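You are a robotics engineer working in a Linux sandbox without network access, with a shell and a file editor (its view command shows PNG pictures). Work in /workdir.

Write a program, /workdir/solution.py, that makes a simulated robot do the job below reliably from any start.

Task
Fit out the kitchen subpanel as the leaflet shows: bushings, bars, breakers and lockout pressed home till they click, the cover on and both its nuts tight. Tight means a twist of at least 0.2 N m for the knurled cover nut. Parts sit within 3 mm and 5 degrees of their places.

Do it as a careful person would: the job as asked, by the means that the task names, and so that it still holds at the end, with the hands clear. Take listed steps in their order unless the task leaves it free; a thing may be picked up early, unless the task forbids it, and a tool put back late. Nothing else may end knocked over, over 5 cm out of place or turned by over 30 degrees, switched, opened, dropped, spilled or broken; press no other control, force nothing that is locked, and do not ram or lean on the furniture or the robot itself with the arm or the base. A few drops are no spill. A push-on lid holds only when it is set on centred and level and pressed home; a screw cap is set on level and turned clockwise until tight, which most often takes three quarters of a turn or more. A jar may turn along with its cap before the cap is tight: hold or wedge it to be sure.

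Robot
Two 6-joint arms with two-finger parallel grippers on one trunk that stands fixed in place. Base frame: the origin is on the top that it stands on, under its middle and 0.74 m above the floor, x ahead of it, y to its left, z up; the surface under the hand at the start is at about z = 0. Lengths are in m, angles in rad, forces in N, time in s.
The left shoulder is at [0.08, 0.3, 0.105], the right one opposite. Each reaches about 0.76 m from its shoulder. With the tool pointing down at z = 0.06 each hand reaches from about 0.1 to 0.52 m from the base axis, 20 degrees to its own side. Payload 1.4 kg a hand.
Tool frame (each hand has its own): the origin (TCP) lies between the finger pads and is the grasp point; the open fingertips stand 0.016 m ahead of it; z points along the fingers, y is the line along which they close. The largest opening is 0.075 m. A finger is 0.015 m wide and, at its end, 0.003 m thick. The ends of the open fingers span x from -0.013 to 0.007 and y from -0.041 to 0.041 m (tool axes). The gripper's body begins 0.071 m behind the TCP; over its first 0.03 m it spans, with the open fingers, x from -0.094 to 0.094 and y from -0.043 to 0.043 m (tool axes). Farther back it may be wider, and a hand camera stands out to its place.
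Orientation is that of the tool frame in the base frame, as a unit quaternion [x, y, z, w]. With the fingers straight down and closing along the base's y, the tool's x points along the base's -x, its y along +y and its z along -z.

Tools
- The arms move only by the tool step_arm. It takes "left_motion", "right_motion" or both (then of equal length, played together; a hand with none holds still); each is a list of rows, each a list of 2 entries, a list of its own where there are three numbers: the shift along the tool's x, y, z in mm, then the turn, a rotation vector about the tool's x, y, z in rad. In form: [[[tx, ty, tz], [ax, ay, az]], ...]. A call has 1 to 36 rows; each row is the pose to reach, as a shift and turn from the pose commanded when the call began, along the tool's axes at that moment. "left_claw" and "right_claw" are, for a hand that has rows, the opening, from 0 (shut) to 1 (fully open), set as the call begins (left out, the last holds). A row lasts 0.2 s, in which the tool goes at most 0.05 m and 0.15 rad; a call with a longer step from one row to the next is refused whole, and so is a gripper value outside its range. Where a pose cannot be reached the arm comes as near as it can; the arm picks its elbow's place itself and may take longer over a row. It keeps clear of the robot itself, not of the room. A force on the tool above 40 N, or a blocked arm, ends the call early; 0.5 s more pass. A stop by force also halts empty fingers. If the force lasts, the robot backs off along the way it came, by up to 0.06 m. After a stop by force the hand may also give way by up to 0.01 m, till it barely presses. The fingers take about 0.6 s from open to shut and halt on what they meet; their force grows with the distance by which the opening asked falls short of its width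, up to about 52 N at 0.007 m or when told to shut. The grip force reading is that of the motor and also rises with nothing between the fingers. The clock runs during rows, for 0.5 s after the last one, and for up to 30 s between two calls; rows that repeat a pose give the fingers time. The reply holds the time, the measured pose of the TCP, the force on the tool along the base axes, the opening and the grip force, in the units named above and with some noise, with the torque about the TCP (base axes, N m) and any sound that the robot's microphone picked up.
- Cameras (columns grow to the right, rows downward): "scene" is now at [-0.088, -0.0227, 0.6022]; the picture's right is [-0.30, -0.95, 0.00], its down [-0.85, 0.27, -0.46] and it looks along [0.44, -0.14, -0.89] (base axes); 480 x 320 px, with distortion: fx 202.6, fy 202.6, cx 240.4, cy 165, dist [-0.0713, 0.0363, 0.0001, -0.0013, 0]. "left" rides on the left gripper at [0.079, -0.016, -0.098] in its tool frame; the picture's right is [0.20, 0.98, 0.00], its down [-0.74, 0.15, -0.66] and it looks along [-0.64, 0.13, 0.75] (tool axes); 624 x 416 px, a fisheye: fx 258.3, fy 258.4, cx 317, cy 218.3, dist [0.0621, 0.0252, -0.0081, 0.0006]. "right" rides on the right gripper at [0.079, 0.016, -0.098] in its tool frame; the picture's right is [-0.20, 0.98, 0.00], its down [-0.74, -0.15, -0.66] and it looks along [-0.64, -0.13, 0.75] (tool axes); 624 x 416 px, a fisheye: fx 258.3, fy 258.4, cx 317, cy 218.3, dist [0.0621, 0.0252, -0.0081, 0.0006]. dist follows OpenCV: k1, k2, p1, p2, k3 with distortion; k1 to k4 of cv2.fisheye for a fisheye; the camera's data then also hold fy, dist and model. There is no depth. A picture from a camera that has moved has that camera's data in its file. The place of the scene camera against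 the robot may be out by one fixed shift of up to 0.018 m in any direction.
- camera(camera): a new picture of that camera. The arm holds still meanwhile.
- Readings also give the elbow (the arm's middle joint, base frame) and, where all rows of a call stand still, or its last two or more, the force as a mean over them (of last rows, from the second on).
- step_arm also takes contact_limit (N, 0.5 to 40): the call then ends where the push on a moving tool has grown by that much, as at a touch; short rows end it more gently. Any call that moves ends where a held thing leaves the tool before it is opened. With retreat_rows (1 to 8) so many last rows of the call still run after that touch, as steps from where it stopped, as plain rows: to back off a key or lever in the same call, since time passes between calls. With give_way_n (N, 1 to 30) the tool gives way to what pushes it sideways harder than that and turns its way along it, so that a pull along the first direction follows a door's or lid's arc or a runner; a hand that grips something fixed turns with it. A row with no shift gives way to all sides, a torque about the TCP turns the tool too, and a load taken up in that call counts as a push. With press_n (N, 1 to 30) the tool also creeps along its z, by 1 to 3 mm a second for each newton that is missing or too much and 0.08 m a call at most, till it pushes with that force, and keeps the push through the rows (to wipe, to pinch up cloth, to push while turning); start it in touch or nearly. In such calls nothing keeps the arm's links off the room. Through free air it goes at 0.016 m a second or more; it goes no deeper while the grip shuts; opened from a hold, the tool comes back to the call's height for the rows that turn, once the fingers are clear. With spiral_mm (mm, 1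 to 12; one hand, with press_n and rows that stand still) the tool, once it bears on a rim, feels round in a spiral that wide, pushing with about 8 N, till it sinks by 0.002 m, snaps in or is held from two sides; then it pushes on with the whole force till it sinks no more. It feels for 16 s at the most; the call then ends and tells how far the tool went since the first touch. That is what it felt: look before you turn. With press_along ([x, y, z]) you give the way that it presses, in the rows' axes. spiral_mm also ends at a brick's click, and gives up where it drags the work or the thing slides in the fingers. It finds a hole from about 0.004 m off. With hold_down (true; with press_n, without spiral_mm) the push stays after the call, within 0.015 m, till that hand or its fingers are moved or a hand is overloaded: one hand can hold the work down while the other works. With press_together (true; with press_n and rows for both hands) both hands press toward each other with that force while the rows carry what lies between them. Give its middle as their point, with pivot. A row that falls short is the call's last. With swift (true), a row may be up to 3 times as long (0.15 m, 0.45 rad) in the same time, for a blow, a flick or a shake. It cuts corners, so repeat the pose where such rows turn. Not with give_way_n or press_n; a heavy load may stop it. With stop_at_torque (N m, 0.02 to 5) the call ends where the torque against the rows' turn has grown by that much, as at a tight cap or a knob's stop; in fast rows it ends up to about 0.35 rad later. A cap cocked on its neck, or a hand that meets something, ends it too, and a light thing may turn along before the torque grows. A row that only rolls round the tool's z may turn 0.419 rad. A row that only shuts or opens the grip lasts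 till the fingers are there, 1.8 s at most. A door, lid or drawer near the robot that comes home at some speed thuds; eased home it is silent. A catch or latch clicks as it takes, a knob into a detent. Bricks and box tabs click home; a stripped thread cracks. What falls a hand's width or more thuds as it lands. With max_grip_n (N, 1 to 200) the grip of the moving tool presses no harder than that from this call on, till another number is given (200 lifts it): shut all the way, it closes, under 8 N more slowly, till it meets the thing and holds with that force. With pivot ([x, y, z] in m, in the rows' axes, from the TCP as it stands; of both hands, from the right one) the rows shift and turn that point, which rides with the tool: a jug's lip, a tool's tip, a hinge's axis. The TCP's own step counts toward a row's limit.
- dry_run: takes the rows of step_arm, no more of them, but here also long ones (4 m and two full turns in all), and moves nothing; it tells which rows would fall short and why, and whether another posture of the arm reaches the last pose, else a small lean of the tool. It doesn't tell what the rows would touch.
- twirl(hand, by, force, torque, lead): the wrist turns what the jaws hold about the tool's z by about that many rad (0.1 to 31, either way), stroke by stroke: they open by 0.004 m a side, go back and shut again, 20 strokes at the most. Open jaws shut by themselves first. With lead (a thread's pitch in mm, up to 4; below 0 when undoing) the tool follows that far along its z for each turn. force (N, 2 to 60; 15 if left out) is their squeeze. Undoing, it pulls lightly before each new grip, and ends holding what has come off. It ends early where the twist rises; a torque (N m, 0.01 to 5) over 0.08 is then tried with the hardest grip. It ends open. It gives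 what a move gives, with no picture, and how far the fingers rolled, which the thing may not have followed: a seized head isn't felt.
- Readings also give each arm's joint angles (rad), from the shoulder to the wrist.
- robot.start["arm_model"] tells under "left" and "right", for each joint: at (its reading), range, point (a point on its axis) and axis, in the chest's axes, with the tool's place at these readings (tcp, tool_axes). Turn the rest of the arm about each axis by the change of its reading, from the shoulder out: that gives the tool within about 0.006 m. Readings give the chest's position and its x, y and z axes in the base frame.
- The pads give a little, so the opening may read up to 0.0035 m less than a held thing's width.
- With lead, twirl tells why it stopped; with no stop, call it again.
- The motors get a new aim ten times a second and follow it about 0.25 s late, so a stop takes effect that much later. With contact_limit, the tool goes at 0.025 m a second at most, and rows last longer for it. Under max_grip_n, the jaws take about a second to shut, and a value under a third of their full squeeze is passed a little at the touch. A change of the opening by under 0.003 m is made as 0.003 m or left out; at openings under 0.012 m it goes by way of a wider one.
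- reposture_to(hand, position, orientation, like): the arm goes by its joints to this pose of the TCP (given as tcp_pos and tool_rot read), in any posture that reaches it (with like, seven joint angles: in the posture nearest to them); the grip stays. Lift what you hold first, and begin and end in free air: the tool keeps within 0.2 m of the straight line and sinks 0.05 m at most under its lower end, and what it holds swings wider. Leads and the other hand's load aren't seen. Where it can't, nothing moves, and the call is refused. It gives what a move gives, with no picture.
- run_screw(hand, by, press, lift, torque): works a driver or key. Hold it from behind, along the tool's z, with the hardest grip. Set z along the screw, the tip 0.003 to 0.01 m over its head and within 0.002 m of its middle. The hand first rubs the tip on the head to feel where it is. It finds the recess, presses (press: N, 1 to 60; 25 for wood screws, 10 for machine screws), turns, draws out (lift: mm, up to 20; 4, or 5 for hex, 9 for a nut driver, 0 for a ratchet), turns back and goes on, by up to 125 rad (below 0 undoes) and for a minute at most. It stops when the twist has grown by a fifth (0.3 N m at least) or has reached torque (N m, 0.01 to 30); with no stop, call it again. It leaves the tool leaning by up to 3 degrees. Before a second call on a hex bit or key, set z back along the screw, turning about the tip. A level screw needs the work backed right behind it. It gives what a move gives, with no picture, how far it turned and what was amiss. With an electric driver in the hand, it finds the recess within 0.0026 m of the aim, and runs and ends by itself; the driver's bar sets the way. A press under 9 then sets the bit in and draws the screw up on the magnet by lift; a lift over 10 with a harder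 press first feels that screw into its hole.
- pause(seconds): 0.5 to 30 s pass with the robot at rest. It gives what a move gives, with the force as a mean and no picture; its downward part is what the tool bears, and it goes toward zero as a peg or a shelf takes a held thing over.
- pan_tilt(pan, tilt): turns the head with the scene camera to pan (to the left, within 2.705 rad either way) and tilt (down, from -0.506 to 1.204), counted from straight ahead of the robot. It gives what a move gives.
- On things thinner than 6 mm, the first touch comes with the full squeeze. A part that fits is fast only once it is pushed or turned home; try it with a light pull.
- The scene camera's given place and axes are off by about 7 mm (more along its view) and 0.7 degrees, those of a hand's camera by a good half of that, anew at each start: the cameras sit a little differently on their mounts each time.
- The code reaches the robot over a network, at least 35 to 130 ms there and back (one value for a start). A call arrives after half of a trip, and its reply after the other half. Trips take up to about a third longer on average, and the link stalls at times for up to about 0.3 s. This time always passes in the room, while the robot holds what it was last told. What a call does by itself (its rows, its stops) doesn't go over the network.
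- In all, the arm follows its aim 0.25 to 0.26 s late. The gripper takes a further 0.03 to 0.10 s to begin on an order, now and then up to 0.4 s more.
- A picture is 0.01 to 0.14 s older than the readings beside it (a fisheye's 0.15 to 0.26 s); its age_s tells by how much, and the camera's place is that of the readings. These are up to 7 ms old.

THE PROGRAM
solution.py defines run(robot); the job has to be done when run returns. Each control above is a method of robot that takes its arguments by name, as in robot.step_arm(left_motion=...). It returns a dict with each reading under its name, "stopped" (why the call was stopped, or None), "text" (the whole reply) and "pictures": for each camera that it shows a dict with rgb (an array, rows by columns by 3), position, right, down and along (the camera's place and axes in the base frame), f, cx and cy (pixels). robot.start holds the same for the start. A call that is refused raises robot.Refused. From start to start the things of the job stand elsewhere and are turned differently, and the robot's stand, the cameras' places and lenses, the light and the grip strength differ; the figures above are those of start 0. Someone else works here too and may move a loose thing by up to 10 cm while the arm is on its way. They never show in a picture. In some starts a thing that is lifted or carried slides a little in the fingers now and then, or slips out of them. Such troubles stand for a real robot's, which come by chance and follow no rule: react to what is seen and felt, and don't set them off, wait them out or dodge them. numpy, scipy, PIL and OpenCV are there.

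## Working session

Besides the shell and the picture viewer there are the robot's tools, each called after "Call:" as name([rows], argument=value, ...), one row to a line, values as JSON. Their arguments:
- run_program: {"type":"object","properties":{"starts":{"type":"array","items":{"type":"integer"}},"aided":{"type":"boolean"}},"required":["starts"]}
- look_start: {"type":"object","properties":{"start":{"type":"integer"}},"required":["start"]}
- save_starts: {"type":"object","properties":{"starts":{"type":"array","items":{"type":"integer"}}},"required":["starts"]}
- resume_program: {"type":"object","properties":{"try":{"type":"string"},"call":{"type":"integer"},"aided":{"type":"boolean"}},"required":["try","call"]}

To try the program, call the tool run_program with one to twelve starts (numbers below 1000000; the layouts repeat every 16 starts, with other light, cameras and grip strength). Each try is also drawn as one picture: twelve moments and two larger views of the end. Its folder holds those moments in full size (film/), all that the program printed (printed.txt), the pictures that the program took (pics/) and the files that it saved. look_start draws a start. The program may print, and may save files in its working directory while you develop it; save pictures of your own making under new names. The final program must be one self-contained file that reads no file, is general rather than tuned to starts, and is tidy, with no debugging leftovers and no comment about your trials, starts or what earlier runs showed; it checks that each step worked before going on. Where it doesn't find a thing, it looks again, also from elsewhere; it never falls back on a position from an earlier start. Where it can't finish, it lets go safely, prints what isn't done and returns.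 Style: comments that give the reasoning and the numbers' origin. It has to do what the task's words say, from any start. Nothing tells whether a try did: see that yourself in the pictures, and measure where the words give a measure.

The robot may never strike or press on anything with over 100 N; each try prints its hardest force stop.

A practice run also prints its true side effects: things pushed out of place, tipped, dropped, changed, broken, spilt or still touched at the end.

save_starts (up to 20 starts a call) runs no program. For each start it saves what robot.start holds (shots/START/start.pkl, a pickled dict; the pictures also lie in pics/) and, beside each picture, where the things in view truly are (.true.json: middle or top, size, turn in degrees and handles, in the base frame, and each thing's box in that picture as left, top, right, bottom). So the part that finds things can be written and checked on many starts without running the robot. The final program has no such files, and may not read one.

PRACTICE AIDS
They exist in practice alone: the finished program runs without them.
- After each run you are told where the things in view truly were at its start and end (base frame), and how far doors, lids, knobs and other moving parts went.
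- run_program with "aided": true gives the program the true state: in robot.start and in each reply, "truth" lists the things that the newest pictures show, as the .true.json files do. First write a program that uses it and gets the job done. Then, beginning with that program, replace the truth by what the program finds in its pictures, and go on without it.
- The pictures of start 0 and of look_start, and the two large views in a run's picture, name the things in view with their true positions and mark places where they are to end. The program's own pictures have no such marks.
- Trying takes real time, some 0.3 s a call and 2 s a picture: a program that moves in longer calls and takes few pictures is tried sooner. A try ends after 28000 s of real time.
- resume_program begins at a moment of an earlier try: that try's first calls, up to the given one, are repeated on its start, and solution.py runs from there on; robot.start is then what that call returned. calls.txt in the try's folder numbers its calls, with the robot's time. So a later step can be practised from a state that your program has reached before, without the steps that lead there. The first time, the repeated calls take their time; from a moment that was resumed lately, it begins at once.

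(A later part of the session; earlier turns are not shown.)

```bash
cd /workdir && cat src/a_geom.py src/b_shapes.py
```

```text
import copy
import functools
import itertools
import math
import re
from collections import namedtuple

import cv2
import numpy as np
from scipy.ndimage import map_coordinates
from scipy.optimize import least_squares
from scipy.spatial.transform import Rotation

MM = 1e-3
DEG = np.pi / 180
UP = np.array([0.0, 0.0, 1.0])


# ----------------------------------------------------------------------------
# Poses: 4 x 4 matrices.  A "twist" is a shift and a rotation vector.
# ----------------------------------------------------------------------------

def rot(v):
    return cv2.Rodrigues(np.asarray(v, float).reshape(3, 1))[0]


def rotvec(R):
    return Rotation.from_matrix(R).as_rotvec()


def pose(p=(0, 0, 0), R=None):
    T = np.eye(4)
    T[:3, 3] = p
    if R is not None:
        T[:3, :3] = R
    return T


def flat(x, y, yaw=0.0, z=0.0):
    """The pose of a thing that stands upright."""
    return pose((x, y, z), rot(UP * yaw))


def inv(T):
    return pose(-T[:3, :3].T @ T[:3, 3], T[:3, :3].T)


def apply(T, X):
    return np.asarray(X, float) @ T[:3, :3].T + T[:3, 3]


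def moved(T, twist):
    """T shifted and turned along and about its own axes."""
    return T @ pose(twist[:3], rot(twist[3:]))


def twist_to(A, B):
    """The twist that moves A to B."""
    D = inv(A) @ B
    return np.r_[D[:3, 3], rotvec(D[:3, :3])]


def shifted(T, d):
    """T shifted along the outer frame's axes."""
    return pose(T[:3, 3] + d, T[:3, :3])


def raised(T, h):
    return shifted(T, UP * h)


def blend(A, B, f):
    return moved(A, f * twist_to(A, B))


def yaw_of(T):
    return np.arctan2(T[1, 0] - T[0, 1], T[0, 0] + T[1, 1])


def tilt_of(T):
    return np.arccos(np.clip(T[2, 2], -1, 1))


def wrap(a, period=2 * np.pi):
    return (a + period / 2) % period - period / 2


def unit(v):
    return v / (np.linalg.norm(v, axis=-1, keepdims=True) + 1e-12)


def norm(v):
    return float(np.linalg.norm(v))


def turn_onto(a, b):
    """The least turn that takes the direction a to b."""
    axis = np.cross(a, b)
    return rot(math.atan2(norm(axis), np.dot(a, b)) * unit(axis + (0, 1e-7, 0)))


def hand_down(yaw, lean=(0.0, 0.0)):
    """The tool's axes: fingers down, the camera looking toward `yaw`, then the
    fingertips swung by the angle |lean| toward the level direction `lean`."""
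    return rot((lean[1], -lean[0], 0)) @ rot(UP * yaw) @ np.diag([-1.0, 1.0, -1.0])


def facing(T):
    """The yaw toward which the camera of a tool at T looks."""
    return yaw_of(T @ pose(R=hand_down(0)))


class Lens:
    """Between a camera's own axes (right, down, along) and its pixels."""

    def __init__(self, pic):
        self.f = np.array([pic["f"], pic.get("fy", pic["f"])], float)
        self.c = np.array([pic["cx"], pic["cy"]], float)
        self.k = np.array(pic["dist"], float)
        self.fisheye = pic["model"] == "fisheye"
        self.size = pic["rgb"].shape[1::-1]

    def _stretch(self, t):
        k, t2 = self.k, t * t
        return 1 + t2 * (k[0] + t2 * (k[1] + t2 * (k[2] + t2 * k[3])))

    def _distort(self, xy):
        k, x, y = self.k, xy[..., 0], xy[..., 1]
        r2 = x * x + y * y
        g = 1 + r2 * (k[0] + r2 * (k[1] + r2 * k[4]))
        return np.stack([x * g + 2 * k[2] * x * y + k[3] * (r2 + 2 * x * x),
                         y * g + 2 * k[3] * x * y + k[2] * (r2 + 2 * y * y)], -1)

    def pixel(self, X):
        if not self.fisheye:
            return self._distort(X[..., :2] / np.maximum(X[..., 2:], 1e-3)) * self.f + self.c
        r = np.hypot(X[..., 0], X[..., 1]) + 1e-12
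        t = np.arctan2(r, X[..., 2])
        return X[..., :2] * (t * self._stretch(t) / r)[..., None] * self.f + self.c

    def ray(self, uv):
        d = (np.asarray(uv, float) - self.c) / self.f
        if not self.fisheye:
            xy = d
            for _ in range(12):
                xy = xy + d - self._distort(xy)
            return unit(np.concatenate([xy, np.ones_like(xy[..., :1])], -1))
        r = np.hypot(d[..., 0], d[..., 1]) + 1e-12
        t = r
        for _ in range(8):
            t = r / self._stretch(t)
        return np.concatenate([d * (np.sin(t) / r)[..., None], np.cos(t)[..., None]], -1)

    def slope(self, X):
        """d pixel / d X, n x 2 x 3."""
        uv = self.pixel(X)
        return np.stack([(self.pixel(X + 1e-6 * e) - uv) / 1e-6 for e in np.eye(3)], -1)


def camera_place(pic):
    u, _, vt = np.linalg.svd(np.array([pic["right"], pic["down"], pic["along"]], float).T)
    return pose(pic["position"], u @ vt)


# ----------------------------------------------------------------------------
# The things as blocks and upright discs.  Sizes are in mm, measured from many
# hand-camera pictures of the parts.  Each thing's origin is the middle of its
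# foot, and its axes are those of the box once it is fitted: x to the back,
# y to the left.
# ----------------------------------------------------------------------------

# How the hand cameras show an upward face of each material (sRGB).
COLOURS = dict(wood=(135, 115, 88), grey=(70, 68, 63), rim=(116, 111, 101), lid=(135, 132, 124), black=(44, 41, 38),
               white=(163, 154, 140), steel=(115, 110, 100), mirror=(115, 110, 100), hole=(23, 19, 13), copper=(103, 56, 32),
               green=(44, 96, 50), yellow=(170, 132, 27), blue=(49, 74, 128), orange=(170, 82, 37),
               bore=(53, 23, 10), red=(161, 51, 43), brass=(126, 87, 30), paper=(191, 181, 164),
               card=(107, 100, 87), label=(205, 173, 40), hollow=(48, 7, 5))
# The light comes from above: upright faces are this much darker, in logs, but for those that the bench lights up.
SHADE, LIT_SIDES = 0.4, dict(white=0.12, green=0.12, rim=0.0)


def tint(rgb):
    """Log brightness and two log colour ratios; a shadow changes only the first."""
    r, g, b = np.moveaxis(np.log(np.asarray(rgb, np.float32) + 12), -1, 0)
    return np.stack([(r + g + b) / 3, 1.5 * (r - g), 1.2 * ((r + g) / 2 - b)], -1)


Solid = namedtuple("Solid", "round colour lo hi sharp")  # sharp: its edges show well enough to fit


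def block(colour, x, y, z, sharp=True):
    """x, y and z are ranges; one number h stands for -h to h."""
    lo, hi = np.array([sorted(r) if np.ndim(r) else (-r, r) for r in (x, y, z)], float).T * MM
    return Solid(False, colour, lo, hi, sharp)


def disc(colour, x, y, r, z, sharp=True):
    return block(colour, (x - r, x + r), (y - r, y + r), z, sharp)._replace(round=True)


def frame(colour, x, y, wall, z, sharp=True):
    """Four walls inside the ranges x and y."""
    return [block(colour, (x[0], x[0] + wall), y, z, sharp), block(colour, (x[1] - wall, x[1]), y, z, sharp),
            block(colour, x, (y[0], y[0] + wall), z, sharp), block(colour, x, (y[1] - wall, y[1]), z, sharp)]


class Shape:
    """Solids, with points along their edges to look for in a picture.
    With `slant`, the whole leans back by that much x for each z."""

    def __init__(self, solids, spacing=2.5 * MM, slant=0.0):
        self.solids = solids
        self.lean, self.unlean = (np.eye(3) + np.outer(UP, (s, 0, 0)) for s in (slant, -slant))
        self.round, self.shiny = np.array([s.round for s in solids]), np.array([s.colour == "mirror" for s in solids])
        self.lo, self.hi = np.array([s.lo for s in solids]), np.array([s.hi for s in solids])
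        self.tint = tint([COLOURS[s.colour] for s in solids])
        self.shade = np.outer([LIT_SIDES.get(s.colour, SHADE) for s in solids], (1, 0, 0))
        lo, hi = (self.lo @ self.lean).min(0), (self.hi @ self.lean).max(0)
        self.middle, self.half, self.radius = (lo + hi) / 2, (hi - lo) / 2, norm(hi - lo) / 2
        # Points along one straight edge err alike, so each of a long edge's counts less.
        rows = [(P, D, np.full(len(P), k), np.full(len(P), 0.6 if s.round else min(1, 2 / len(P) ** 0.5)), faces)
                for k, s in enumerate(solids) for P, D, faces in self._edges_of(s, spacing)]
        P, D, K, weight, faces = (np.concatenate(column) for column in zip(*rows))
        sharp = np.array([s.sharp for s in solids])[K]
        self.points = P @ self.lean
        self.fixed_edges = (self.points[sharp], unit(D @ self.lean)[sharp], K[sharp], weight[sharp])
        self.faces = faces[sharp] @ self.unlean.T

    @staticmethod
    def _edges_of(s, spacing):
        """Each edge's points, directions, and the normals of the two faces that meet in it."""
        size, middle = s.hi - s.lo, (s.lo + s.hi) / 2
        printed = size[2] < 0.5 * MM
        if s.round:
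            a = np.linspace(0, 2 * np.pi, max(16, int(4 * size[0] / spacing)), endpoint=False)
            out, along = np.c_[np.cos(a), np.sin(a), 0 * a], np.c_[-np.sin(a), np.cos(a), 0 * a]
            for end in (1,) if printed else (-1, 1):
                yield middle + (out + end * UP) * size / 2, along, np.stack([out, 0 * out + end * UP], 1)
            return
        for axis in range(3):
            length, along = size[axis] - 2 * MM, np.eye(3)[axis]  # corners are blurred: keep 1 mm from them
            n = int(length / spacing * (1.7 if length < 13 * MM else 1))
            for signs in itertools.product((-1, 1), (1,) if printed else (-1, 1)) if n > 0 else ():
                corner, steps = np.insert(signs, axis, 0), ((np.arange(n) + 0.5) / n - 0.5) * length
                yield (middle + corner * size / 2 + np.outer(steps, along), np.tile(along, (n, 1)),
                       np.tile(np.delete(np.diag(corner), axis, 0), (n, 1, 1)))

    def edges(self, eye):
        """Points, their directions, solids and weights on the edges that face the eye, the discs' outlines included."""
        front = np.einsum("nfk,nk->nf", self.faces, eye - self.fixed_edges[0]).max(1) > 0
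        parts = [[column[front] for column in self.fixed_edges]]
        for k, s in enumerate(self.solids):
            if s.round and s.sharp and s.hi[2] - s.lo[2] > 4 * MM:
                middle, r = (s.lo + s.hi)[:2] / 2, (s.hi[0] - s.lo[0]) / 2
                v = eye[:2] - middle
                z = s.lo[2] + (s.hi[2] - s.lo[2]) * np.array([0.2, 0.4, 0.6, 0.8])
                for a in np.arctan2(v[1], v[0]) + np.array([-1, 1]) * np.arccos(r / max(r, norm(v))):
                    xy = middle + r * np.array([np.cos(a), np.sin(a)])
                    parts.append((np.c_[np.tile(xy, (4, 1)), z], np.tile(UP, (4, 1)), np.full(4, k), np.ones(4)))
        return [np.concatenate(column) for column in zip(*parts)]

    def cast(self, eye, rays):
        """Where rays first hit: the distance, the solid and the axis of the face."""
        eye, rays = eye @ self.unlean, rays @ self.unlean + 1e-12
        best, solid, face = np.full(len(rays), np.inf), np.zeros(len(rays), int), np.zeros(len(rays), int)
        per = np.ascontiguousarray(1 / rays.T)
        level = (rays[:, :2] ** 2).sum(1)
        for k, s in enumerate(self.solids):
            a, b = (s.lo - eye)[:, None] * per, (s.hi - eye)[:, None] * per
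            near, far = np.minimum(a, b), np.maximum(a, b)
            if s.round:
                c, r = ((s.lo + s.hi) / 2 - eye)[:2], (s.hi[0] - s.lo[0]) / 2
                ahead = rays[:, :2] @ c
                square = ahead ** 2 - level * (c @ c - r * r)
                root = np.sqrt(np.maximum(square, 0))
                near[:2], far[:2] = np.where(square > 0, (ahead - root) / level, np.inf), (ahead + root) / level
            t = near.max(0)
            hit = (t < far.min(0)) & (t > 0) & (t < best)
            best[hit], solid[hit], face[hit] = t[hit], k, near[:, hit].argmax(0)
        return best, solid, face

    def distance(self, points):
        """From each point to the nearest solid; below zero inside one."""
        out = np.abs((points @ self.unlean)[:, None] - (self.lo + self.hi) / 2)
        over = out - (self.hi - self.lo) / 2
        if self.round.any():
            rim = np.hypot(out[:, self.round, 0], out[:, self.round, 1]) - (self.hi - self.lo)[self.round, 0] / 2
            over[:, self.round, 0], over[:, self.round, 1] = rim, -1.0
        over[..., 0] /= norm(self.lean[2])
        return (np.linalg.norm(np.maximum(over, 0), axis=2) + np.minimum(over.max(2), 0)).min(1)


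FLOOR, RIM, STUD_TOP = 16.0, 62.0, 76.0
HOLES = [(-68.0, y) for y in (90.0, 30.0, -30.0, -90.0)]
HOLDERS = dict(neutral=(-30.0, 52.0), ground=(-30.0, -52.0))
STUDS = [(-30.0, 119.0), (-30.0, -119.0)]
RAIL_X, RAIL_FLOOR, PITCH = 45.0, 19.5, 28.0


def box_solids():
    solids = [block("grey", 98, 133, (14, FLOOR), sharp=False)] + frame("rim", (-100, 100), (-135, 135), 3, (13, RIM))
    solids += frame("grey", (-97, 97), (-132, 132), 0.05, (FLOOR, RIM - 0.05), sharp=False)  # the walls are dark inside
    solids += [block("wood", x, 159, (0, 12), sharp=False) for x in ((-46, -17), (57, 86))]
    solids += [disc("hole", x, y, 11.1, (FLOOR, FLOOR + 0.05)) for x, y in HOLES]
    for colour, (x, y) in zip(("white", "green"), HOLDERS.values()):
        solids += frame(colour, (x - 11.2, x + 11.2), (y - 44.2, y + 44.2), 4, (FLOOR, 25))
        solids += [block(colour, (x - 10, x + 10), (y - 43, y + 43), (FLOOR, 17), sharp=False)]
    for x, y in STUDS:
        solids += [disc("grey", x, y, 6.6, (FLOOR, RIM)), disc("white", x, y, 3, (RIM, STUD_TOP))]
    solids += [block("black", (2, 88), 112, (FLOOR, RAIL_FLOOR), sharp=False),
               block("black", (2, 6), 116.5, (FLOOR, 31)), block("black", (84, 88), 116.5, (FLOOR, 31), sharp=False),
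               block("copper", (47, 69.4), 106.4, (RAIL_FLOOR, RAIL_FLOOR + 0.3))]
    solids += [block("black", (3, 87), (k * PITCH - 1, k * PITCH + 1), (FLOOR, 27)) for k in (-4, -3, -2, -1, 0, 1, 2, 4)]
    return solids


def breaker_solids(body, top, half, handle, screws):
    return [block(body, 37.8, half, (0, 40)), block(top, 23, half, (40, 56)),
            block("black", (-14.1, -5.8), handle, (56, 67))] + [disc("steel", -30.5, y, 4.3, (40, 40.4)) for y in screws]


def bar_solids(colour):
    return [block(colour, 7, 40, (0, 12.3)), block("mirror", 5.2, 37.8, (12.3, 21.6))]


SHAPES = {kind: Shape(solids) for kind, solids in dict(
    bushing=[disc("orange", 0, 0, 9.7, (0, 10.5)), disc("orange", 0, 0, 15, (10.5, 21.3)),
             disc("bore", 0, 0, 7.7, (21.3, 21.35), sharp=False)],
    neutral=bar_solids("white"), ground=bar_solids("green"),
    main=breaker_solids("black", "black", 26.3, 19.5, (-14, 14)),
    yellow=breaker_solids("black", "yellow", 12.4, 5.7, (0,)),
    blue=breaker_solids("black", "blue", 12.4, 5.7, (0,)),
    white=breaker_solids("white", "white", 12.4, 5.7, (0,)),
    cover=[block("lid", (-105, 20), 140, (0, 3)), block("lid", (69.4, 105), 140, (0, 3)),
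           block("lid", (20, 69.4), (112.4, 140), (0, 3)), block("lid", (20, 69.4), (-140, -112.4), (0, 3)),
           block("black", (-19.7, -6.5), 34.3, (3, 30)), block("label", (-81.7, -53.9), 40, (3, 3.1)),
           block("white", (73.7, 83.2), 110, (3, 3.1))] + [disc("hole", x, y, 3.8, (3, 3.05)) for x, y in STUDS],
    nut=[disc("brass", 0, 0, 12.5, (0, 13.7)), disc("bore", 0, 0, 3.3, (13.7, 13.75))],
    lockout=[block("red", 8, 23.4, (0, 20)), block("hollow", 4.2, 19.5, (-0.02, 0), sharp=False)]).items()}
SHAPES["box"] = Shape(box_solids(), 4 * MM)
# The leaflet stands on a plate, its origin in the middle of its lower edge, with a prop behind it.
SHAPES["leaflet"] = Shape([block("paper", (0, 3), 210, (0, 259)), block("card", (3, 190), 210, (0, 2)),
                           block("card", (3, 90), 160, (2, 130), sharp=False)], 8 * MM, slant=0.52)
# The robot's own feet: the head's mast, and each arm's plate and pedestal.
SHAPES["mast"] = Shape([disc("grey", -30, 0, 55, (0, 600), sharp=False)])
SHAPES["pedestal"] = Shape([block("black", 32, 102, (0, 5), sharp=False), disc("black", 0, 0, 48, (0, 150), sharp=False)])
# The room that a parked arm takes, from its base along its swing.
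SHAPES["parked arm"] = Shape([block("black", (-60, 300), 65, (120, 480), sharp=False)])

# The ways in which a part can lie: the direction of its own that then points up, and how many times it has
# to be turned over from there.  A bushing on its side may also rest on its spigot, tilted by 27 degrees.
RESTS = dict(bushing=[((1, 0, 0), 1), ((0.89, 0, 0.45), 1), ((0, 0, -1), 2)], nut=[((1, 0, 0), 1)], cover=[],
             lockout=[((1, 0, 0), 1), ((0, 1, 0), 1), ((0, 0, -1), 2)],
             **dict.fromkeys(("neutral", "ground"), [((1, 0, 0), 1), ((0, 0, -1), 2)]),
             **dict.fromkeys(("main", "yellow", "blue", "white"), [(up, 1) for up in ((0, 1, 0), (0, -1, 0), (1, 0, 0), (-1, 0, 0))]))
RESTS = {kind: [((0, 0, 1), 0)] + rests for kind, rests in RESTS.items()}


def laid(kind, R):
    """The pose of a part that is turned like that and touches the bench, with its middle over the origin."""
    return pose(-(R @ SHAPES[kind].middle) * (1, 1, 0) - UP * (SHAPES[kind].points @ R[2]).min(), R)
```

```bash
cd /workdir && cat src/c_vision.py
```

```text
# ----------------------------------------------------------------------------
# Seeing: a shape is laid over a picture and moved until its edges lie on the
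# picture's edges.  That gives its pose against the camera to a few tenths of a
# millimetre, whatever the arm's readings are worth.
# ----------------------------------------------------------------------------

class Thing:
    """A shape at a pose in the base frame."""

    def __init__(self, kind, T, shape=None):
        self.kind, self.T, self.shape = kind, T, shape or SHAPES[kind]
        self.seen_in = None  # the view that its pose comes from
        self.facing = 0.0    # how much better it has fitted this way round than turned about
        self.shunned = []    # poses of the hand from which it wasn't seen or wasn't got
        self.unsure = False  # it may have fallen over, so each look tries all the ways to lie
        self.by_box = None   # its pose in the box's axes, if it can only be seen from elsewhere

    def at(self, T):
        return Thing(self.kind, T, self.shape)

    @property
    def middle(self):
        return apply(self.T, self.shape.middle)

    @property
    def foot(self):
        return apply(self.T, self.shape.points)[:, 2].min()

    @property
    def tipped(self):
        return tilt_of(self.T) > 5 * DEG

    def distance(self, points):
        return self.shape.distance(apply(inv(self.T), points))


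# share: how many of the edge points that should show were found; count: how many should show.
Fit = namedtuple("Fit", "T information share count")
Trace = namedtuple("Trace", "depth thing solid tint")


class View:
    """A picture, where its camera is believed to be, and which pixels the hand leaves free."""

    def __init__(self, pic, place):
        self.lens, self.place = Lens(pic), place
        self.rgb = pic["rgb"].astype(np.float32)
        self.light = tint(cv2.GaussianBlur(self.rgb, (0, 0), 0.8))[..., 0]
        self.free = np.ones(self.rgb.shape[:2], np.uint8)
        if self.lens.fisheye:  # its picture is a disc as wide as the frame
            self.free = cv2.circle(0 * self.free, self.lens.c.round().astype(int), self.lens.size[0] // 2 - 6, 1, -1)

    def pixel(self, X):
        return self.lens.pixel(apply(inv(self.place), X))

    def rays(self, uv):
        return self.lens.ray(uv) @ self.place[:3, :3].T

    def hide(self, points, rim=2):
        """Marks what a convex body with these points hides."""
        hull = cv2.convexHull(self.pixel(points).round().astype(np.int32))
        cv2.fillConvexPoly(self.free, hull, 0)
        cv2.polylines(self.free, [hull], True, 0, 2 * rim)

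    def inside(self, X):
        X = apply(inv(self.place), X)
        uv = self.lens.pixel(X)
        return (X[:, 2] > 0.3 * np.linalg.norm(X, axis=1)) & (uv > 2).all(1) & (uv < np.subtract(self.lens.size, 3)).all(1)

    def shows(self, X):
        ok = self.inside(X)
        u, v = self.pixel(X[ok]).round().astype(int).T
        ok[ok] = self.free[v, u] > 0
        return ok

    def trace(self, things, uv):
        """What the pixels should show if the things stood on the bare bench."""
        rays, eye, n = self.rays(uv), self.place[:3, 3], len(uv)
        out = Trace(np.full(n, np.inf), np.full(n, -1), np.zeros(n, int), np.tile(tint(COLOURS["wood"]), (n, 1)))
        for i, thing in enumerate(things):
            to = thing.middle - eye
            near = np.flatnonzero(to @ to - np.maximum(rays @ to, 0) ** 2 < thing.shape.radius ** 2)
            if len(near):
                depth, solid, face = thing.shape.cast(apply(inv(thing.T), eye), rays[near] @ thing.T[:3, :3])
                first = depth < out.depth[near]
                near, solid, top = near[first], solid[first], np.abs(thing.T[2, :3]).argmax()
                out.depth[near], out.thing[near], out.solid[near] = depth[first], i, solid
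                out.tint[near] = thing.shape.tint[solid] - thing.shape.shade[solid] * (face[first, None] != top)
        return out

    def normals(self, X, D):
        """The pixels of edge points, the normals of their edges, and how broadside the edges are seen."""
        uv = self.pixel(X)
        along = (self.pixel(X + 1e-4 * D) - uv) / 1e-4
        broad = np.linalg.norm(along, axis=1) * np.linalg.norm(X - self.place[:3, 3], axis=1) / self.lens.f[0]
        return uv, unit(along)[:, ::-1] * (-1, 1), broad

    def outline(self, thing, others):
        """The thing's edge points that should show as a step in colour:
        points, normals in the picture, the steps, and weights."""
        eye = self.place[:3, 3]
        edges = thing.shape.edges(apply(inv(thing.T), eye))
        shown = self.shows(apply(thing.T, edges[0]))
        P, D, K, weight = (column[shown] for column in edges)
        X = apply(thing.T, P)
        uv, N, broad = self.normals(X, D @ thing.T[:3, :3].T)
        hits = self.trace([thing] + others, np.vstack([uv + s * N for s in (-0.3, 0.3, -1.6, 1.6)]))
        depth, which, solid, colour = (a.reshape(4, len(P), *a.shape[1:]) for a in hits)
        own = (which[:2] == 0) & (solid[:2] == K)
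        hidden = ~own & (depth[:2] < np.linalg.norm(X - eye, axis=1) - 3 * MM)
        # The lens blurs edges that lie close together into one step, of which this edge must make a fair part.
        own_step, step = colour[1] - colour[0], colour[3] - colour[2]
        alone = np.linalg.norm(step - own_step, axis=1) < 0.5 * np.linalg.norm(step, axis=1)
        # A mere change of shade carries a gleam and shifts with the light.
        mere_shade = np.abs(own_step[:, 1:]).max(1) + np.maximum(np.abs(own_step[:, 0]) - SHADE, 0) < 1e-3
        ok = own.any(0) & ~hidden.any(0) & (broad > 0.3) & (np.linalg.norm(step, axis=1) > 0.17) \
            & (alone | ~mere_shade & ((own_step * step).sum(1) > 0.35 * (step ** 2).sum(1)))
        # Bare metal mirrors the room, so only the picture can tell on which side of its edge it is brighter.
        shiny = thing.shape.shiny[K] & ok
        if shiny.any():
            before, after = (map_coordinates(self.light, (uv + s * N)[shiny].T[::-1], order=1, mode="nearest") for s in (-2, 2))
            step[shiny, 0] = after - before
            step[shiny] = unit(step[shiny] + 1e-6) * np.maximum(np.linalg.norm(step[shiny], axis=1, keepdims=True), 0.25)
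        return P[ok], N[ok], step[ok], (weight * np.minimum(1, broad) * np.where(alone & (shiny | ~mere_shade), 1, 0.3))[ok]

    def find_edges(self, uv, N, step, reach):
        """Along each normal: how far off the expected step in colour lies, and how clear it is."""
        s = np.arange(-reach - 1.5, reach + 1.6, 0.5)
        profile = 0
        for aside in (-1, 0, 1):
            at = (uv[:, None] + s[:, None] * N[:, None] + aside * (N[:, None, ::-1] * (1, -1))).astype(np.float32)
            profile = profile + cv2.remap(self.rgb, at, None, cv2.INTER_CUBIC, borderMode=cv2.BORDER_REPLICATE) / 3
        colour, s, i = tint(np.maximum(profile, 0)), s[2:-2], np.arange(len(uv))
        # The lens spreads an edge so that about 0.45 of a sure step lies within two pixels.
        rise = np.einsum("nsc,nc->ns", colour[:, 4:] - colour[:, :-4], step / (0.45 * (step ** 2).sum(1) + 1e-9)[:, None])
        peak = np.pad((rise[:, 1:-1] >= rise[:, :-2]) & (rise[:, 1:-1] > rise[:, 2:]), ((0, 0), (1, 1)))
        score = peak * np.clip(rise, 0, 1) * np.exp(-0.5 * (s / reach) ** 2)
        j = score.argmax(1)
        # In logs the peak leans to the dark side, so the edge is placed by the plain values.
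        across = profile[i, np.minimum(j + 5, len(s) + 3)] - profile[i, np.maximum(j - 1, 0)]
        plain = np.einsum("nsc,nc->ns", profile[:, 4:] - profile[:, :-4], across)
        mass = np.maximum(plain - 0.5 * plain[i, j, None], 0) * (np.abs(s - s[j, None]) <= 1.6)
        found = (score[i, j] > 0.12) & (mass.sum(1) > 0)
        return (mass * s).sum(1) / (mass.sum(1) + 1e-9), found * np.clip(rise[i, j], 0, 1)

    def adjust(self, T, spread, outline, reaches):
        """Moves the pose T, known to within `spread` (a twist of sigmas), onto the picture's edges,
        seeking them within ever fewer pixels."""
        start, prior = T, np.diag(np.asarray(spread, float) ** -2.0)
        fit = Fit(T, np.zeros((6, 6)), 0.0, 0)
        for reach in reaches:
            P, N, step, weight = outline(T)
            if len(P) < 10:
                return Fit(T, np.zeros((6, 6)), 0.0, len(P))
            local = inv(self.place) @ T
            X = apply(local, P)
            off, clear = self.find_edges(self.lens.pixel(X), N, step, reach)
            A = np.einsum("na,nak->nk", N, self.lens.slope(X)) @ local[:3, :3]
            J, d = np.c_[A, np.cross(P, A)], np.zeros(6)
            # An edge is good to half a pixel, but neighbours err alike: count 60 points at most.
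            trust, weight = weight, weight * clear * min(1, 60 / weight.sum()) / 0.5 ** 2
            for scale in reach * np.array([1.0, 0.6, 0.4, 0.3, 0.3]):
                w = weight / (1 + ((off - J @ d) / scale) ** 2) ** 2
                information = (J.T * w) @ J
                d = np.linalg.solve(information + prior, J.T @ (w * off) + prior @ twist_to(T, start))
            T = moved(T, d)
            fit = Fit(T, information, float(np.average((np.abs(off - J @ d) < 0.9) & (clear > 0.25), weights=trust)), len(P))
        return fit

    def fit(self, thing, others, spread, reaches=(6, 4, 2.5, 2)):
        """The steps at a bar's end are a few mm apart and easily taken for one another, so a bar gets several starts."""
        shifts = np.array([0, -3.5, 3.5, -7, 7] if thing.kind in BARS else [0]) * MM
        fits = [self.adjust(thing.T @ pose((0, y, 0)), spread, lambda T: self.outline(thing.at(T), others), reaches) for y in shifts]
        return max(fits, key=lambda fit: fit.share - 0.025 * (twist_to(thing.T, fit.T)[1] / spread[1]) ** 2)

    def edges_on(self, thing, others):
        """Like `outline`, but the edges that this very picture shows on the thing, screws and print included."""
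        root = np.sqrt(cv2.GaussianBlur(self.rgb, (0, 0), 0.8) + 12)  # in roots the grain is the same everywhere
        gy, gx = np.gradient(root, axis=(0, 1))
        strength = np.sqrt((gx * gx + gy * gy).sum(2))
        v, u = np.nonzero((strength > 0.16) & (self.free > 0))
        turn = np.arctan2(2 * (gx * gy).sum(2), (gx * gx - gy * gy).sum(2))[v, u] / 2
        uv, N = np.c_[u, v].astype(float), np.c_[np.cos(turn), np.sin(turn)]

        def beside(image, s):
            return map_coordinates(image, (uv + s * N).T[::-1], order=1, mode="nearest")

        ridge = strength[v, u] > np.maximum(beside(strength, -1), beside(strength, 1))
        uv, N = uv[ridge], N[ridge]
        step = np.stack([beside(channel, 2) - beside(channel, -2) for channel in np.moveaxis(tint(root ** 2 - 12), 2, 0)], 1)
        off, clear = self.find_edges(uv, N, step, 1.5)
        uv = uv + off[:, None] * N
        sides = [self.trace([thing] + others, uv + s * N) for s in (-2.5, 0, 2.5)]
        depth = np.min([np.where(side.thing == 0, side.depth, np.inf) for side in sides], 0)
        ok = np.isfinite(depth) & (clear > 0.5) & (np.abs(off) < 1)
        P = apply(inv(thing.T), self.place[:3, 3] + self.rays(uv[ok]) * depth[ok, None])
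        return P, N[ok], step[ok], np.minimum(1, np.linalg.norm(step[ok], axis=1) / 0.3)


def spread_of(shift, height, tilt, turn):
    """Sigmas of a pose, from mm and degrees."""
    return np.array([shift * MM, shift * MM, height * MM, tilt * DEG, tilt * DEG, turn * DEG])


def spread_for(T, spread):
    """Sigmas along and about the outer axes, as sigmas in T's own."""
    return np.sqrt(np.kron(np.eye(2), T[:3, :3].T) ** 2 @ spread ** 2)
```

```bash
cd /workdir && cat src/c_vision2.py
```

```text
# ----------------------------------------------------------------------------
# Finding: patches of a thing's colour give places to try; there its whole
# colouring is matched for a rough pose, which the edge fit then has to confirm.
# ----------------------------------------------------------------------------

BENCH = np.array([(0.0, -0.78), (0.75, 0.48)])  # the bench top ahead of the robot: least and greatest x, y

# For each kind: the colour that gives it away, that patch's middle and width (mm), the angle after
# which it looks the same (degrees), and how far its middle may be from where the patch seems to be.
Mark = namedtuple("Mark", "colour middle width period span")
MARKS = dict(box=Mark("green", (-30, -52, 22), 30, 360, 30), cover=Mark("label", (-68, 0, 3), 30, 360, 24),
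             bushing=Mark("orange", (0, 0, 16), 26, 0, 9), nut=Mark("brass", (0, 0, 9), 22, 0, 9),
             neutral=Mark("white", (0, 0, 10), 14, 180, 33), ground=Mark("green", (0, 0, 8), 14, 180, 33),
             lockout=Mark("red", (0, 0, 14), 20, 180, 21), main=Mark("black", (0, 0, 40), 50, 360, 30),
             yellow=Mark("yellow", (0, 0, 51), 24, 360, 21), blue=Mark("blue", (0, 0, 51), 24, 360, 21),
             white=Mark("white", (0, 0, 40), 28, 360, 30))
BREAKERS, BARS = ("main", "yellow", "blue", "white"), ("neutral", "ground")
LEANING = (0.5, 0.8, 1.1, -0.5, -0.8, -1.1)
FEW = 28  # fewer edge points than this can't tell whether a thing is there


def grid(xs, ys):
    return np.stack(np.meshgrid(xs, ys, indexing="ij"), -1).reshape(-1, 2)


def on_bench(xy):
    return ((xy >= BENCH[0]) & (xy <= BENCH[1])).all(-1)


def overlap(thing, others):
    """Whether the thing's core, at its middle's height or just above the bench, lies where another thing already is."""
    core = apply(thing.T, thing.shape.middle + np.outer((-0.6, -0.3, 0, 0.3, 0.6), thing.shape.half * (1, 1, 0)))
    return any(other.distance(np.vstack([core, core * (1, 1, 0) + UP * max(other.foot + MM, thing.foot + 4 * MM * (thing.foot > 9 * MM))])).min()
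               < (15 if other.kind == "leaflet" else 2) * MM for other in others)


def same_places(kind, T):
    """The poses that a part may have at the place T."""
    period = MARKS[kind].period or 15
    return [T @ flat(0, 0, yaw * DEG) for yaw in range(0, 360, period)]


def nearest_rest(kind, T):
    """The pose T in the axes that suit its nearest way to lie, and that way's entry in RESTS."""
    places = same_places(kind, T) if MARKS[kind].period else [T @ flat(0, 0, math.atan2(T[2, 1], T[2, 0]) * (abs(T[2, 2]) < 0.99))]
    return max(((S, *rest) for S in places for rest in RESTS[kind]), key=lambda option: round(option[0][2, :3] @ option[1], 6))


def settled(kind, T):
    """A part's fitted pose, levelled if it is within 8 degrees of one of its ways to lie."""
    (T, up, _), middle = nearest_rest(kind, T), pose(SHAPES[kind].middle)
    return T @ middle @ pose(R=turn_onto(up, T[2, :3])) @ inv(middle) if T[2, :3] @ up > 0.99 else T


def doubt(kind, T, others):
    """What to take off a pose's mark.  Most parts land upright, all but the nearly square lockout,
    and none stays aslant with nothing to lean on."""
    T, up, turns = nearest_rest(kind, T)
    skin = apply(T, SHAPES[kind].points)
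    aslant = T[2, :3] @ up < 0.97 and clearance(np.c_[skin, np.zeros(len(skin))], others) > 4 * MM
    return 0.05 * turns * (kind != "lockout") + 0.15 * aslant


class Finder:
    """Looks for things in one view.  After an upset they needn't stand upright, nor on the bench."""

    def __init__(self, view, upset=False):
        self.view, self.upset, self.maps = view, upset, {}
        # Brightness and colour cast differ from picture to picture; the bench's wood is the standard.
        rgb = cv2.GaussianBlur(view.rgb, (0, 0), 0.7)
        spots = np.c_[grid(*np.linspace(*BENCH, 90).T), np.zeros(90 * 90)]
        u, v = view.pixel(spots[view.shows(spots)]).round().astype(int).T
        wood = rgb[v, u][np.linalg.norm((tint(rgb[v, u]) - tint(COLOURS["wood"]))[:, 1:], axis=1) < 0.22]
        self.tint = tint(rgb * (np.divide(COLOURS["wood"], np.median(wood, axis=0)) if len(wood) > 50 else 1))

    def likeness(self, colour):
        """From 0 to 1 for each pixel: how well it passes for that material, lit or in shade.
        Saturation changes with the light far more than hue does."""
        if colour not in self.maps:
            level, a, b = tint(COLOURS[colour])
            strength = math.hypot(a, b)
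            light, x, y = np.moveaxis(self.tint, -1, 0)
            darkest = level - (0.3 if colour in ("white", "paper") else 0.6)  # darker white would be grey
            brightest = level + (0.75 if colour == "black" and self.upset else 0.3)  # a fallen breaker's side mirrors the lamps
            off = ((light - np.clip(light, darkest, brightest)) / 0.12) ** 2 \
                + (((a * x + b * y) / strength - strength) / (0.05 + 0.19 * strength)) ** 2 \
                + ((a * y - b * x) / strength / (0.05 + 0.06 * strength)) ** 2
            self.maps[colour] = np.float32(1 / (1 + (off / 3) ** 2))
        return self.maps[colour]

    def evidence(self, colour, X):
        """For each point: up to 1 where it shows in that colour, down to -1 where bare wood shows, 0 if hidden."""
        if ("evidence", colour) not in self.maps:
            own = self.likeness(colour)
            wood = self.likeness("wood")
            self.maps["evidence", colour] = (own - 0.3 * (1 - own) - 0.7 * wood * (1 - own)) * self.view.free
        uv = self.view.pixel(X).astype(np.float32)
        return cv2.remap(self.maps["evidence", colour], uv, None, cv2.INTER_LINEAR, borderValue=0)

    def patches(self, kind, others, most=6, within=np.inf):
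        """Middles of the clearest patches of the kind's colour that none of the other things explains."""
        mark, cell = MARKS[kind], 4 * MM
        xs, ys = (np.arange(a, b, cell) for a, b in BENCH.T)
        X = np.c_[grid(xs, ys), np.full(len(xs) * len(ys), mark.middle[2] * MM)]
        level = np.zeros(len(X), np.float32)
        eye = self.view.place[:3, 3]
        behind = eye + (X - eye) * eye[2] / (eye[2] - X[0, 2])  # beyond the bench there is wall, as pale as a part
        seen = np.flatnonzero(self.view.shows(X) & on_bench(behind[:, :2]) & (np.linalg.norm(X - eye, axis=1) < within))
        uv = self.view.pixel(X[seen])
        u, v = uv.round().astype(int).T
        level[seen] = self.likeness(mark.colour)[v, u] * (1 - 0.7 * self.likeness("wood")[v, u])
        coloured = level[seen] > 0.15
        if coloured.any():
            explained = self.view.trace(others, uv[coloured]).thing >= 0
            if self.upset:  # only what has about the same colour explains a patch, give or take some pixels
                explained = np.any([np.linalg.norm((self.view.trace(others, uv[coloured] + d).tint - tint(COLOURS[mark.colour])) * (0.4, 1, 1), axis=1) < 0.4
                                    for d in grid((-4, 0, 4), (-4, 0, 4))], axis=0) & explained
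            level[seen[coloured]] *= ~explained
        level = cv2.GaussianBlur(level.reshape(len(xs), len(ys)), (0, 0), 0.35 * mark.width * MM / cell).ravel()
        found = []
        while len(found) < most and level.max() > 0.17:
            found.append(X[level.argmax()])
            level[np.linalg.norm(X - found[-1], axis=1) < (mark.span + mark.width / 2) * MM] = 0
        return found

    def pattern(self, thing, others):
        """Points on the thing's visible skin and just outside its outline, in its own axes, by colour."""
        view, eye = self.view, self.view.place[:3, 3]
        uv = view.pixel(apply(thing.T, thing.shape.points))
        cell = max(1.0, np.sqrt(np.ptp(uv, axis=0).prod() / (3000 if thing.shape.radius > 0.1 else 350)))
        us, vs = (np.arange(a - 2.5 * cell, b + 2.5 * cell, cell) for a, b in zip(uv.min(0), uv.max(0)))
        uv = grid(us, vs)
        hits, clear = view.trace([thing] + others, uv), view.trace([thing], uv).thing < 0
        skin = hits.thing == 0
        ring = clear & (hits.thing < 0) & (cv2.dilate(np.uint8(skin).reshape(len(us), -1), np.ones((5, 5))).ravel() > 0)
        depth = np.where(skin, hits.depth, norm(thing.middle - eye))
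        P = apply(inv(thing.T), eye + view.rays(uv) * depth[:, None])
        colours = np.array([s.colour for s in thing.shape.solids])[hits.solid * skin]
        return {c: P[skin & (colours == c)] for c in set(colours[skin])}, P[ring]

    def match(self, thing, others, shifts):
        """How well the thing's colouring fits at each level shift of its pose, from -1 to 1."""
        (skin, ring), key = self.pattern(thing, others), MARKS[thing.kind].colour
        if not skin:
            return np.full(len(shifts), -1.0)
        total, weights = 0, 0
        for colour, P in skin.items():  # a small patch of its own colour tells more than its size
            weight = np.sqrt(len(P)) * (2 if colour == key else 1)
            total += weight * self.evidence(colour, apply(thing.T, P[::1 + len(P) // 150]) + shifts[:, None]).mean(1)
            weights += weight
        if len(ring) == 0:
            return total / weights
        spill = self.evidence(key, apply(thing.T, ring[::1 + len(ring) // 150]) + shifts[:, None])
        return total / weights - np.maximum(spill, 0).mean(1)

    def poses_at(self, kind, patch, others, turns=None, rest=np.eye(4)):
        """The likeliest poses, each with its match, of a thing that lies like `rest` with its mark in line with that patch."""
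        mark, eye = MARKS[kind], self.view.place[:3, 3]
        spot, period = apply(rest, np.array(mark.middle) * MM), mark.period if abs(rest[2, 2]) > 0.99 else 360
        patch = eye + (patch - eye) * (spot[2] - eye[2]) / (patch[2] - eye[2])
        steps = np.linspace(-1, 1, 11) * mark.span * MM
        shifts = np.c_[grid(steps, steps), np.zeros(len(steps) ** 2)]
        found = []
        for yaw in np.arange(-period / 2, period / 2 + 1e-3 * (not period), 12) * DEG if turns is None else turns:
            T = flat(*(patch - rot(UP * yaw) @ spot)[:2], yaw) @ rest
            scores = self.match(Thing(kind, T), others, shifts)
            found.append((scores.max(), yaw, shifted(T, shifts[scores.argmax()])))
        best = []
        for score, yaw, T in sorted(found, key=lambda f: -f[0]):
            if all(abs(wrap(yaw - other, (period or 360) * DEG)) > 20 * DEG for _, other, _ in best):
                best.append((score, yaw, T))
        return [(score, T) for score, _, T in best[:3] if score > best[0][0] - 0.15]

    def any_poses_at(self, kind, patch, others):
        """The same for a part that may lie in any way, on whatever is under it.  A breaker may lean on its neighbour."""
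        hit = self.view.trace(others, self.view.pixel(patch[None]))
        ground = max(0, self.view.place[2, 3] + hit.depth[0] * unit(patch - self.view.place[:3, 3])[2])
        ups = [up for up, _ in RESTS[kind]] + [(0, math.sin(a), math.cos(a)) for a in LEANING if kind in BREAKERS]
        found = [self.poses_at(kind, patch, others, rest=raised(laid(kind, turn_onto(up, UP)), ground)) for up in ups]
        best = max(poses[0][0] for poses in found)
        return [(score, T) for poses in found for score, T in poses[:2] if score > best - 0.3]

    def confirm(self, kind, T, others, reaches=(7, 5, 3, 2, 2)):
        """Fits the edges from a rough pose.  Returns a mark out of 1 for edges and colouring, and the fit."""
        thing = Thing(kind, T)
        spread = spread_of(6, 3, 8 if thing.tipped or thing.foot > 12 * MM else 1, 10)
        fit = self.view.fit(thing, others, spread_for(T, spread), reaches)
        match = self.match(Thing(kind, fit.T), others, np.zeros((1, 3)))[0] if fit.count >= FEW else 0.0
        return (2 * fit.share + match) / 3 * np.clip(match / 0.25, 0, 1), fit

    def best_of(self, kind, poses, others):
        """The best of several rough poses.  Shadows mislead the rough pose of a fallen part, so the best three get a wider try."""
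        tried = sorted(((self.confirm(kind, T, others), T) for T in poses), key=lambda t: -t[0][0])
        wider = [self.confirm(kind, T, others, (14, 10, 7, 5, 3, 2, 2)) for (mark, _), T in tried[:3] if self.upset and mark > 0.35]
        return max([first for first, _ in tried] + wider, key=lambda t: t[0] - doubt(kind, t[1].T, others), default=(0.0, None))

    def face(self, thing, others):
        """A breaker's ends differ only by its handle and screw, so the evidence of views is added up."""
        if thing.kind in BREAKERS and thing.facing < 0.25:
            (mark, fit), (turned, other) = (self.confirm(thing.kind, thing.T @ flat(0, 0, a), others) for a in (0, np.pi))
            thing.facing += (mark - turned) * min(1.0, fit.count / 200) ** 2
            if thing.facing < 0:
                thing.T, thing.facing = other.T, -thing.facing

    def refind(self, thing, others):
        """Whether a known thing is there (above 0) or gone (below 0), and its fit.  From one posture to the next it
        seems to move some mm.  In shade its colours may fail to match, so many good edges will do alone."""
        def surety(tried):
            mark, fit = tried
            return max(min(mark - 0.42, fit.share - 0.45), (fit.share - 0.72) if fit.count >= 45 else -1)

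        kind, best = thing.kind, self.confirm(thing.kind, thing.T, others)
        patch = apply(thing.T, np.array(MARKS[kind].middle) * MM)
        if surety(best) < 0.2:
            turns = np.array([-12, 0, 12] if MARKS[kind].period or thing.tipped else [0]) * DEG
            poses = self.poses_at(kind, patch, others, turns, raised(thing.T, -thing.foot * (thing.foot < 9 * MM)))
            best = max([best] + [self.confirm(kind, T, others) for _, T in poses], key=surety)
        if thing.unsure:
            other = self.best_of(kind, [T for _, T in self.any_poses_at(kind, patch, others)], others)
            gain = other[0] - doubt(kind, other[1].T, others) - best[0] + doubt(kind, best[1].T, others)
            best = other if gain > 0.02 and surety(other) > 0 else best
        return surety(best), best[1]

    def search(self, kind, others, within):
        """The things of that kind that show, apart from the other things, the best first."""
        found = []
        for patch in self.patches(kind, others, within=within):
            things = [thing for _, thing in found]
            if self.view.trace(things, self.view.pixel(patch[None]) + grid((-3, 3), (-3, 3))).thing.max() >= 0:
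                continue
            poses = (self.any_poses_at if self.upset else self.poses_at)(kind, patch, others + things)
            mark, fit = self.best_of(kind, [T for match, T in poses if match > 0.05], others + things)
            if mark > 0.56 and fit.count >= 45 and not overlap(Thing(kind, fit.T), others + things):
                found.append((mark, Thing(kind, fit.T)))
        return [thing for _, thing in sorted(found, key=lambda f: -f[0])]

    def leaflet(self, box):
        """The leaflet stands behind the box: its pale lower margin, with wood before and beside it."""
        slant = SHAPES["leaflet"].lean
        edge = [(0, y, z) for y in np.linspace(-0.2, 0.2, 30) for z in (0.003, 0.009)]
        sides = [(0, y, z) for y in (-0.207, -0.2, 0.2, 0.207) for z in np.linspace(0.01, 0.25, 14)]
        around = [(x, y, 0) for y in np.linspace(-0.22, 0.22, 30) for x in (-0.006, -0.018)]
        around += [(0, y, z) for y in (-0.23, -0.217, 0.217, 0.23) for z in np.linspace(0.0, 0.1, 12)]
        places = apply(box.T, np.c_[grid(np.arange(0.11, 0.31, 0.005), np.arange(-0.2, 0.12, 0.006)), np.zeros(40 * 54)])
        hidden = copy.copy(self.view)
        hidden.free = self.view.free.copy()
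        hidden.hide(apply(box.T, box.shape.points), 1)
        paper = (self.likeness("paper") * (self.tint[..., 0] > tint(COLOURS["wood"])[0]) - self.likeness("wood")) * hidden.free
        best = (-np.inf, None)
        for yaw in yaw_of(box.T) + np.arange(-25, 26, 2.5) * DEG:
            inner, outer = (cv2.remap(paper, self.view.pixel(np.array(P) @ slant @ rot(UP * yaw).T + places[:, None])
                                      .astype(np.float32), None, cv2.INTER_LINEAR).mean(1) for P in (edge + sides, around))
            k = (inner - outer).argmax()
            best = max(best, (inner[k] - outer[k], flat(*places[k, :2], yaw)), key=lambda b: b[0])
        return best
```

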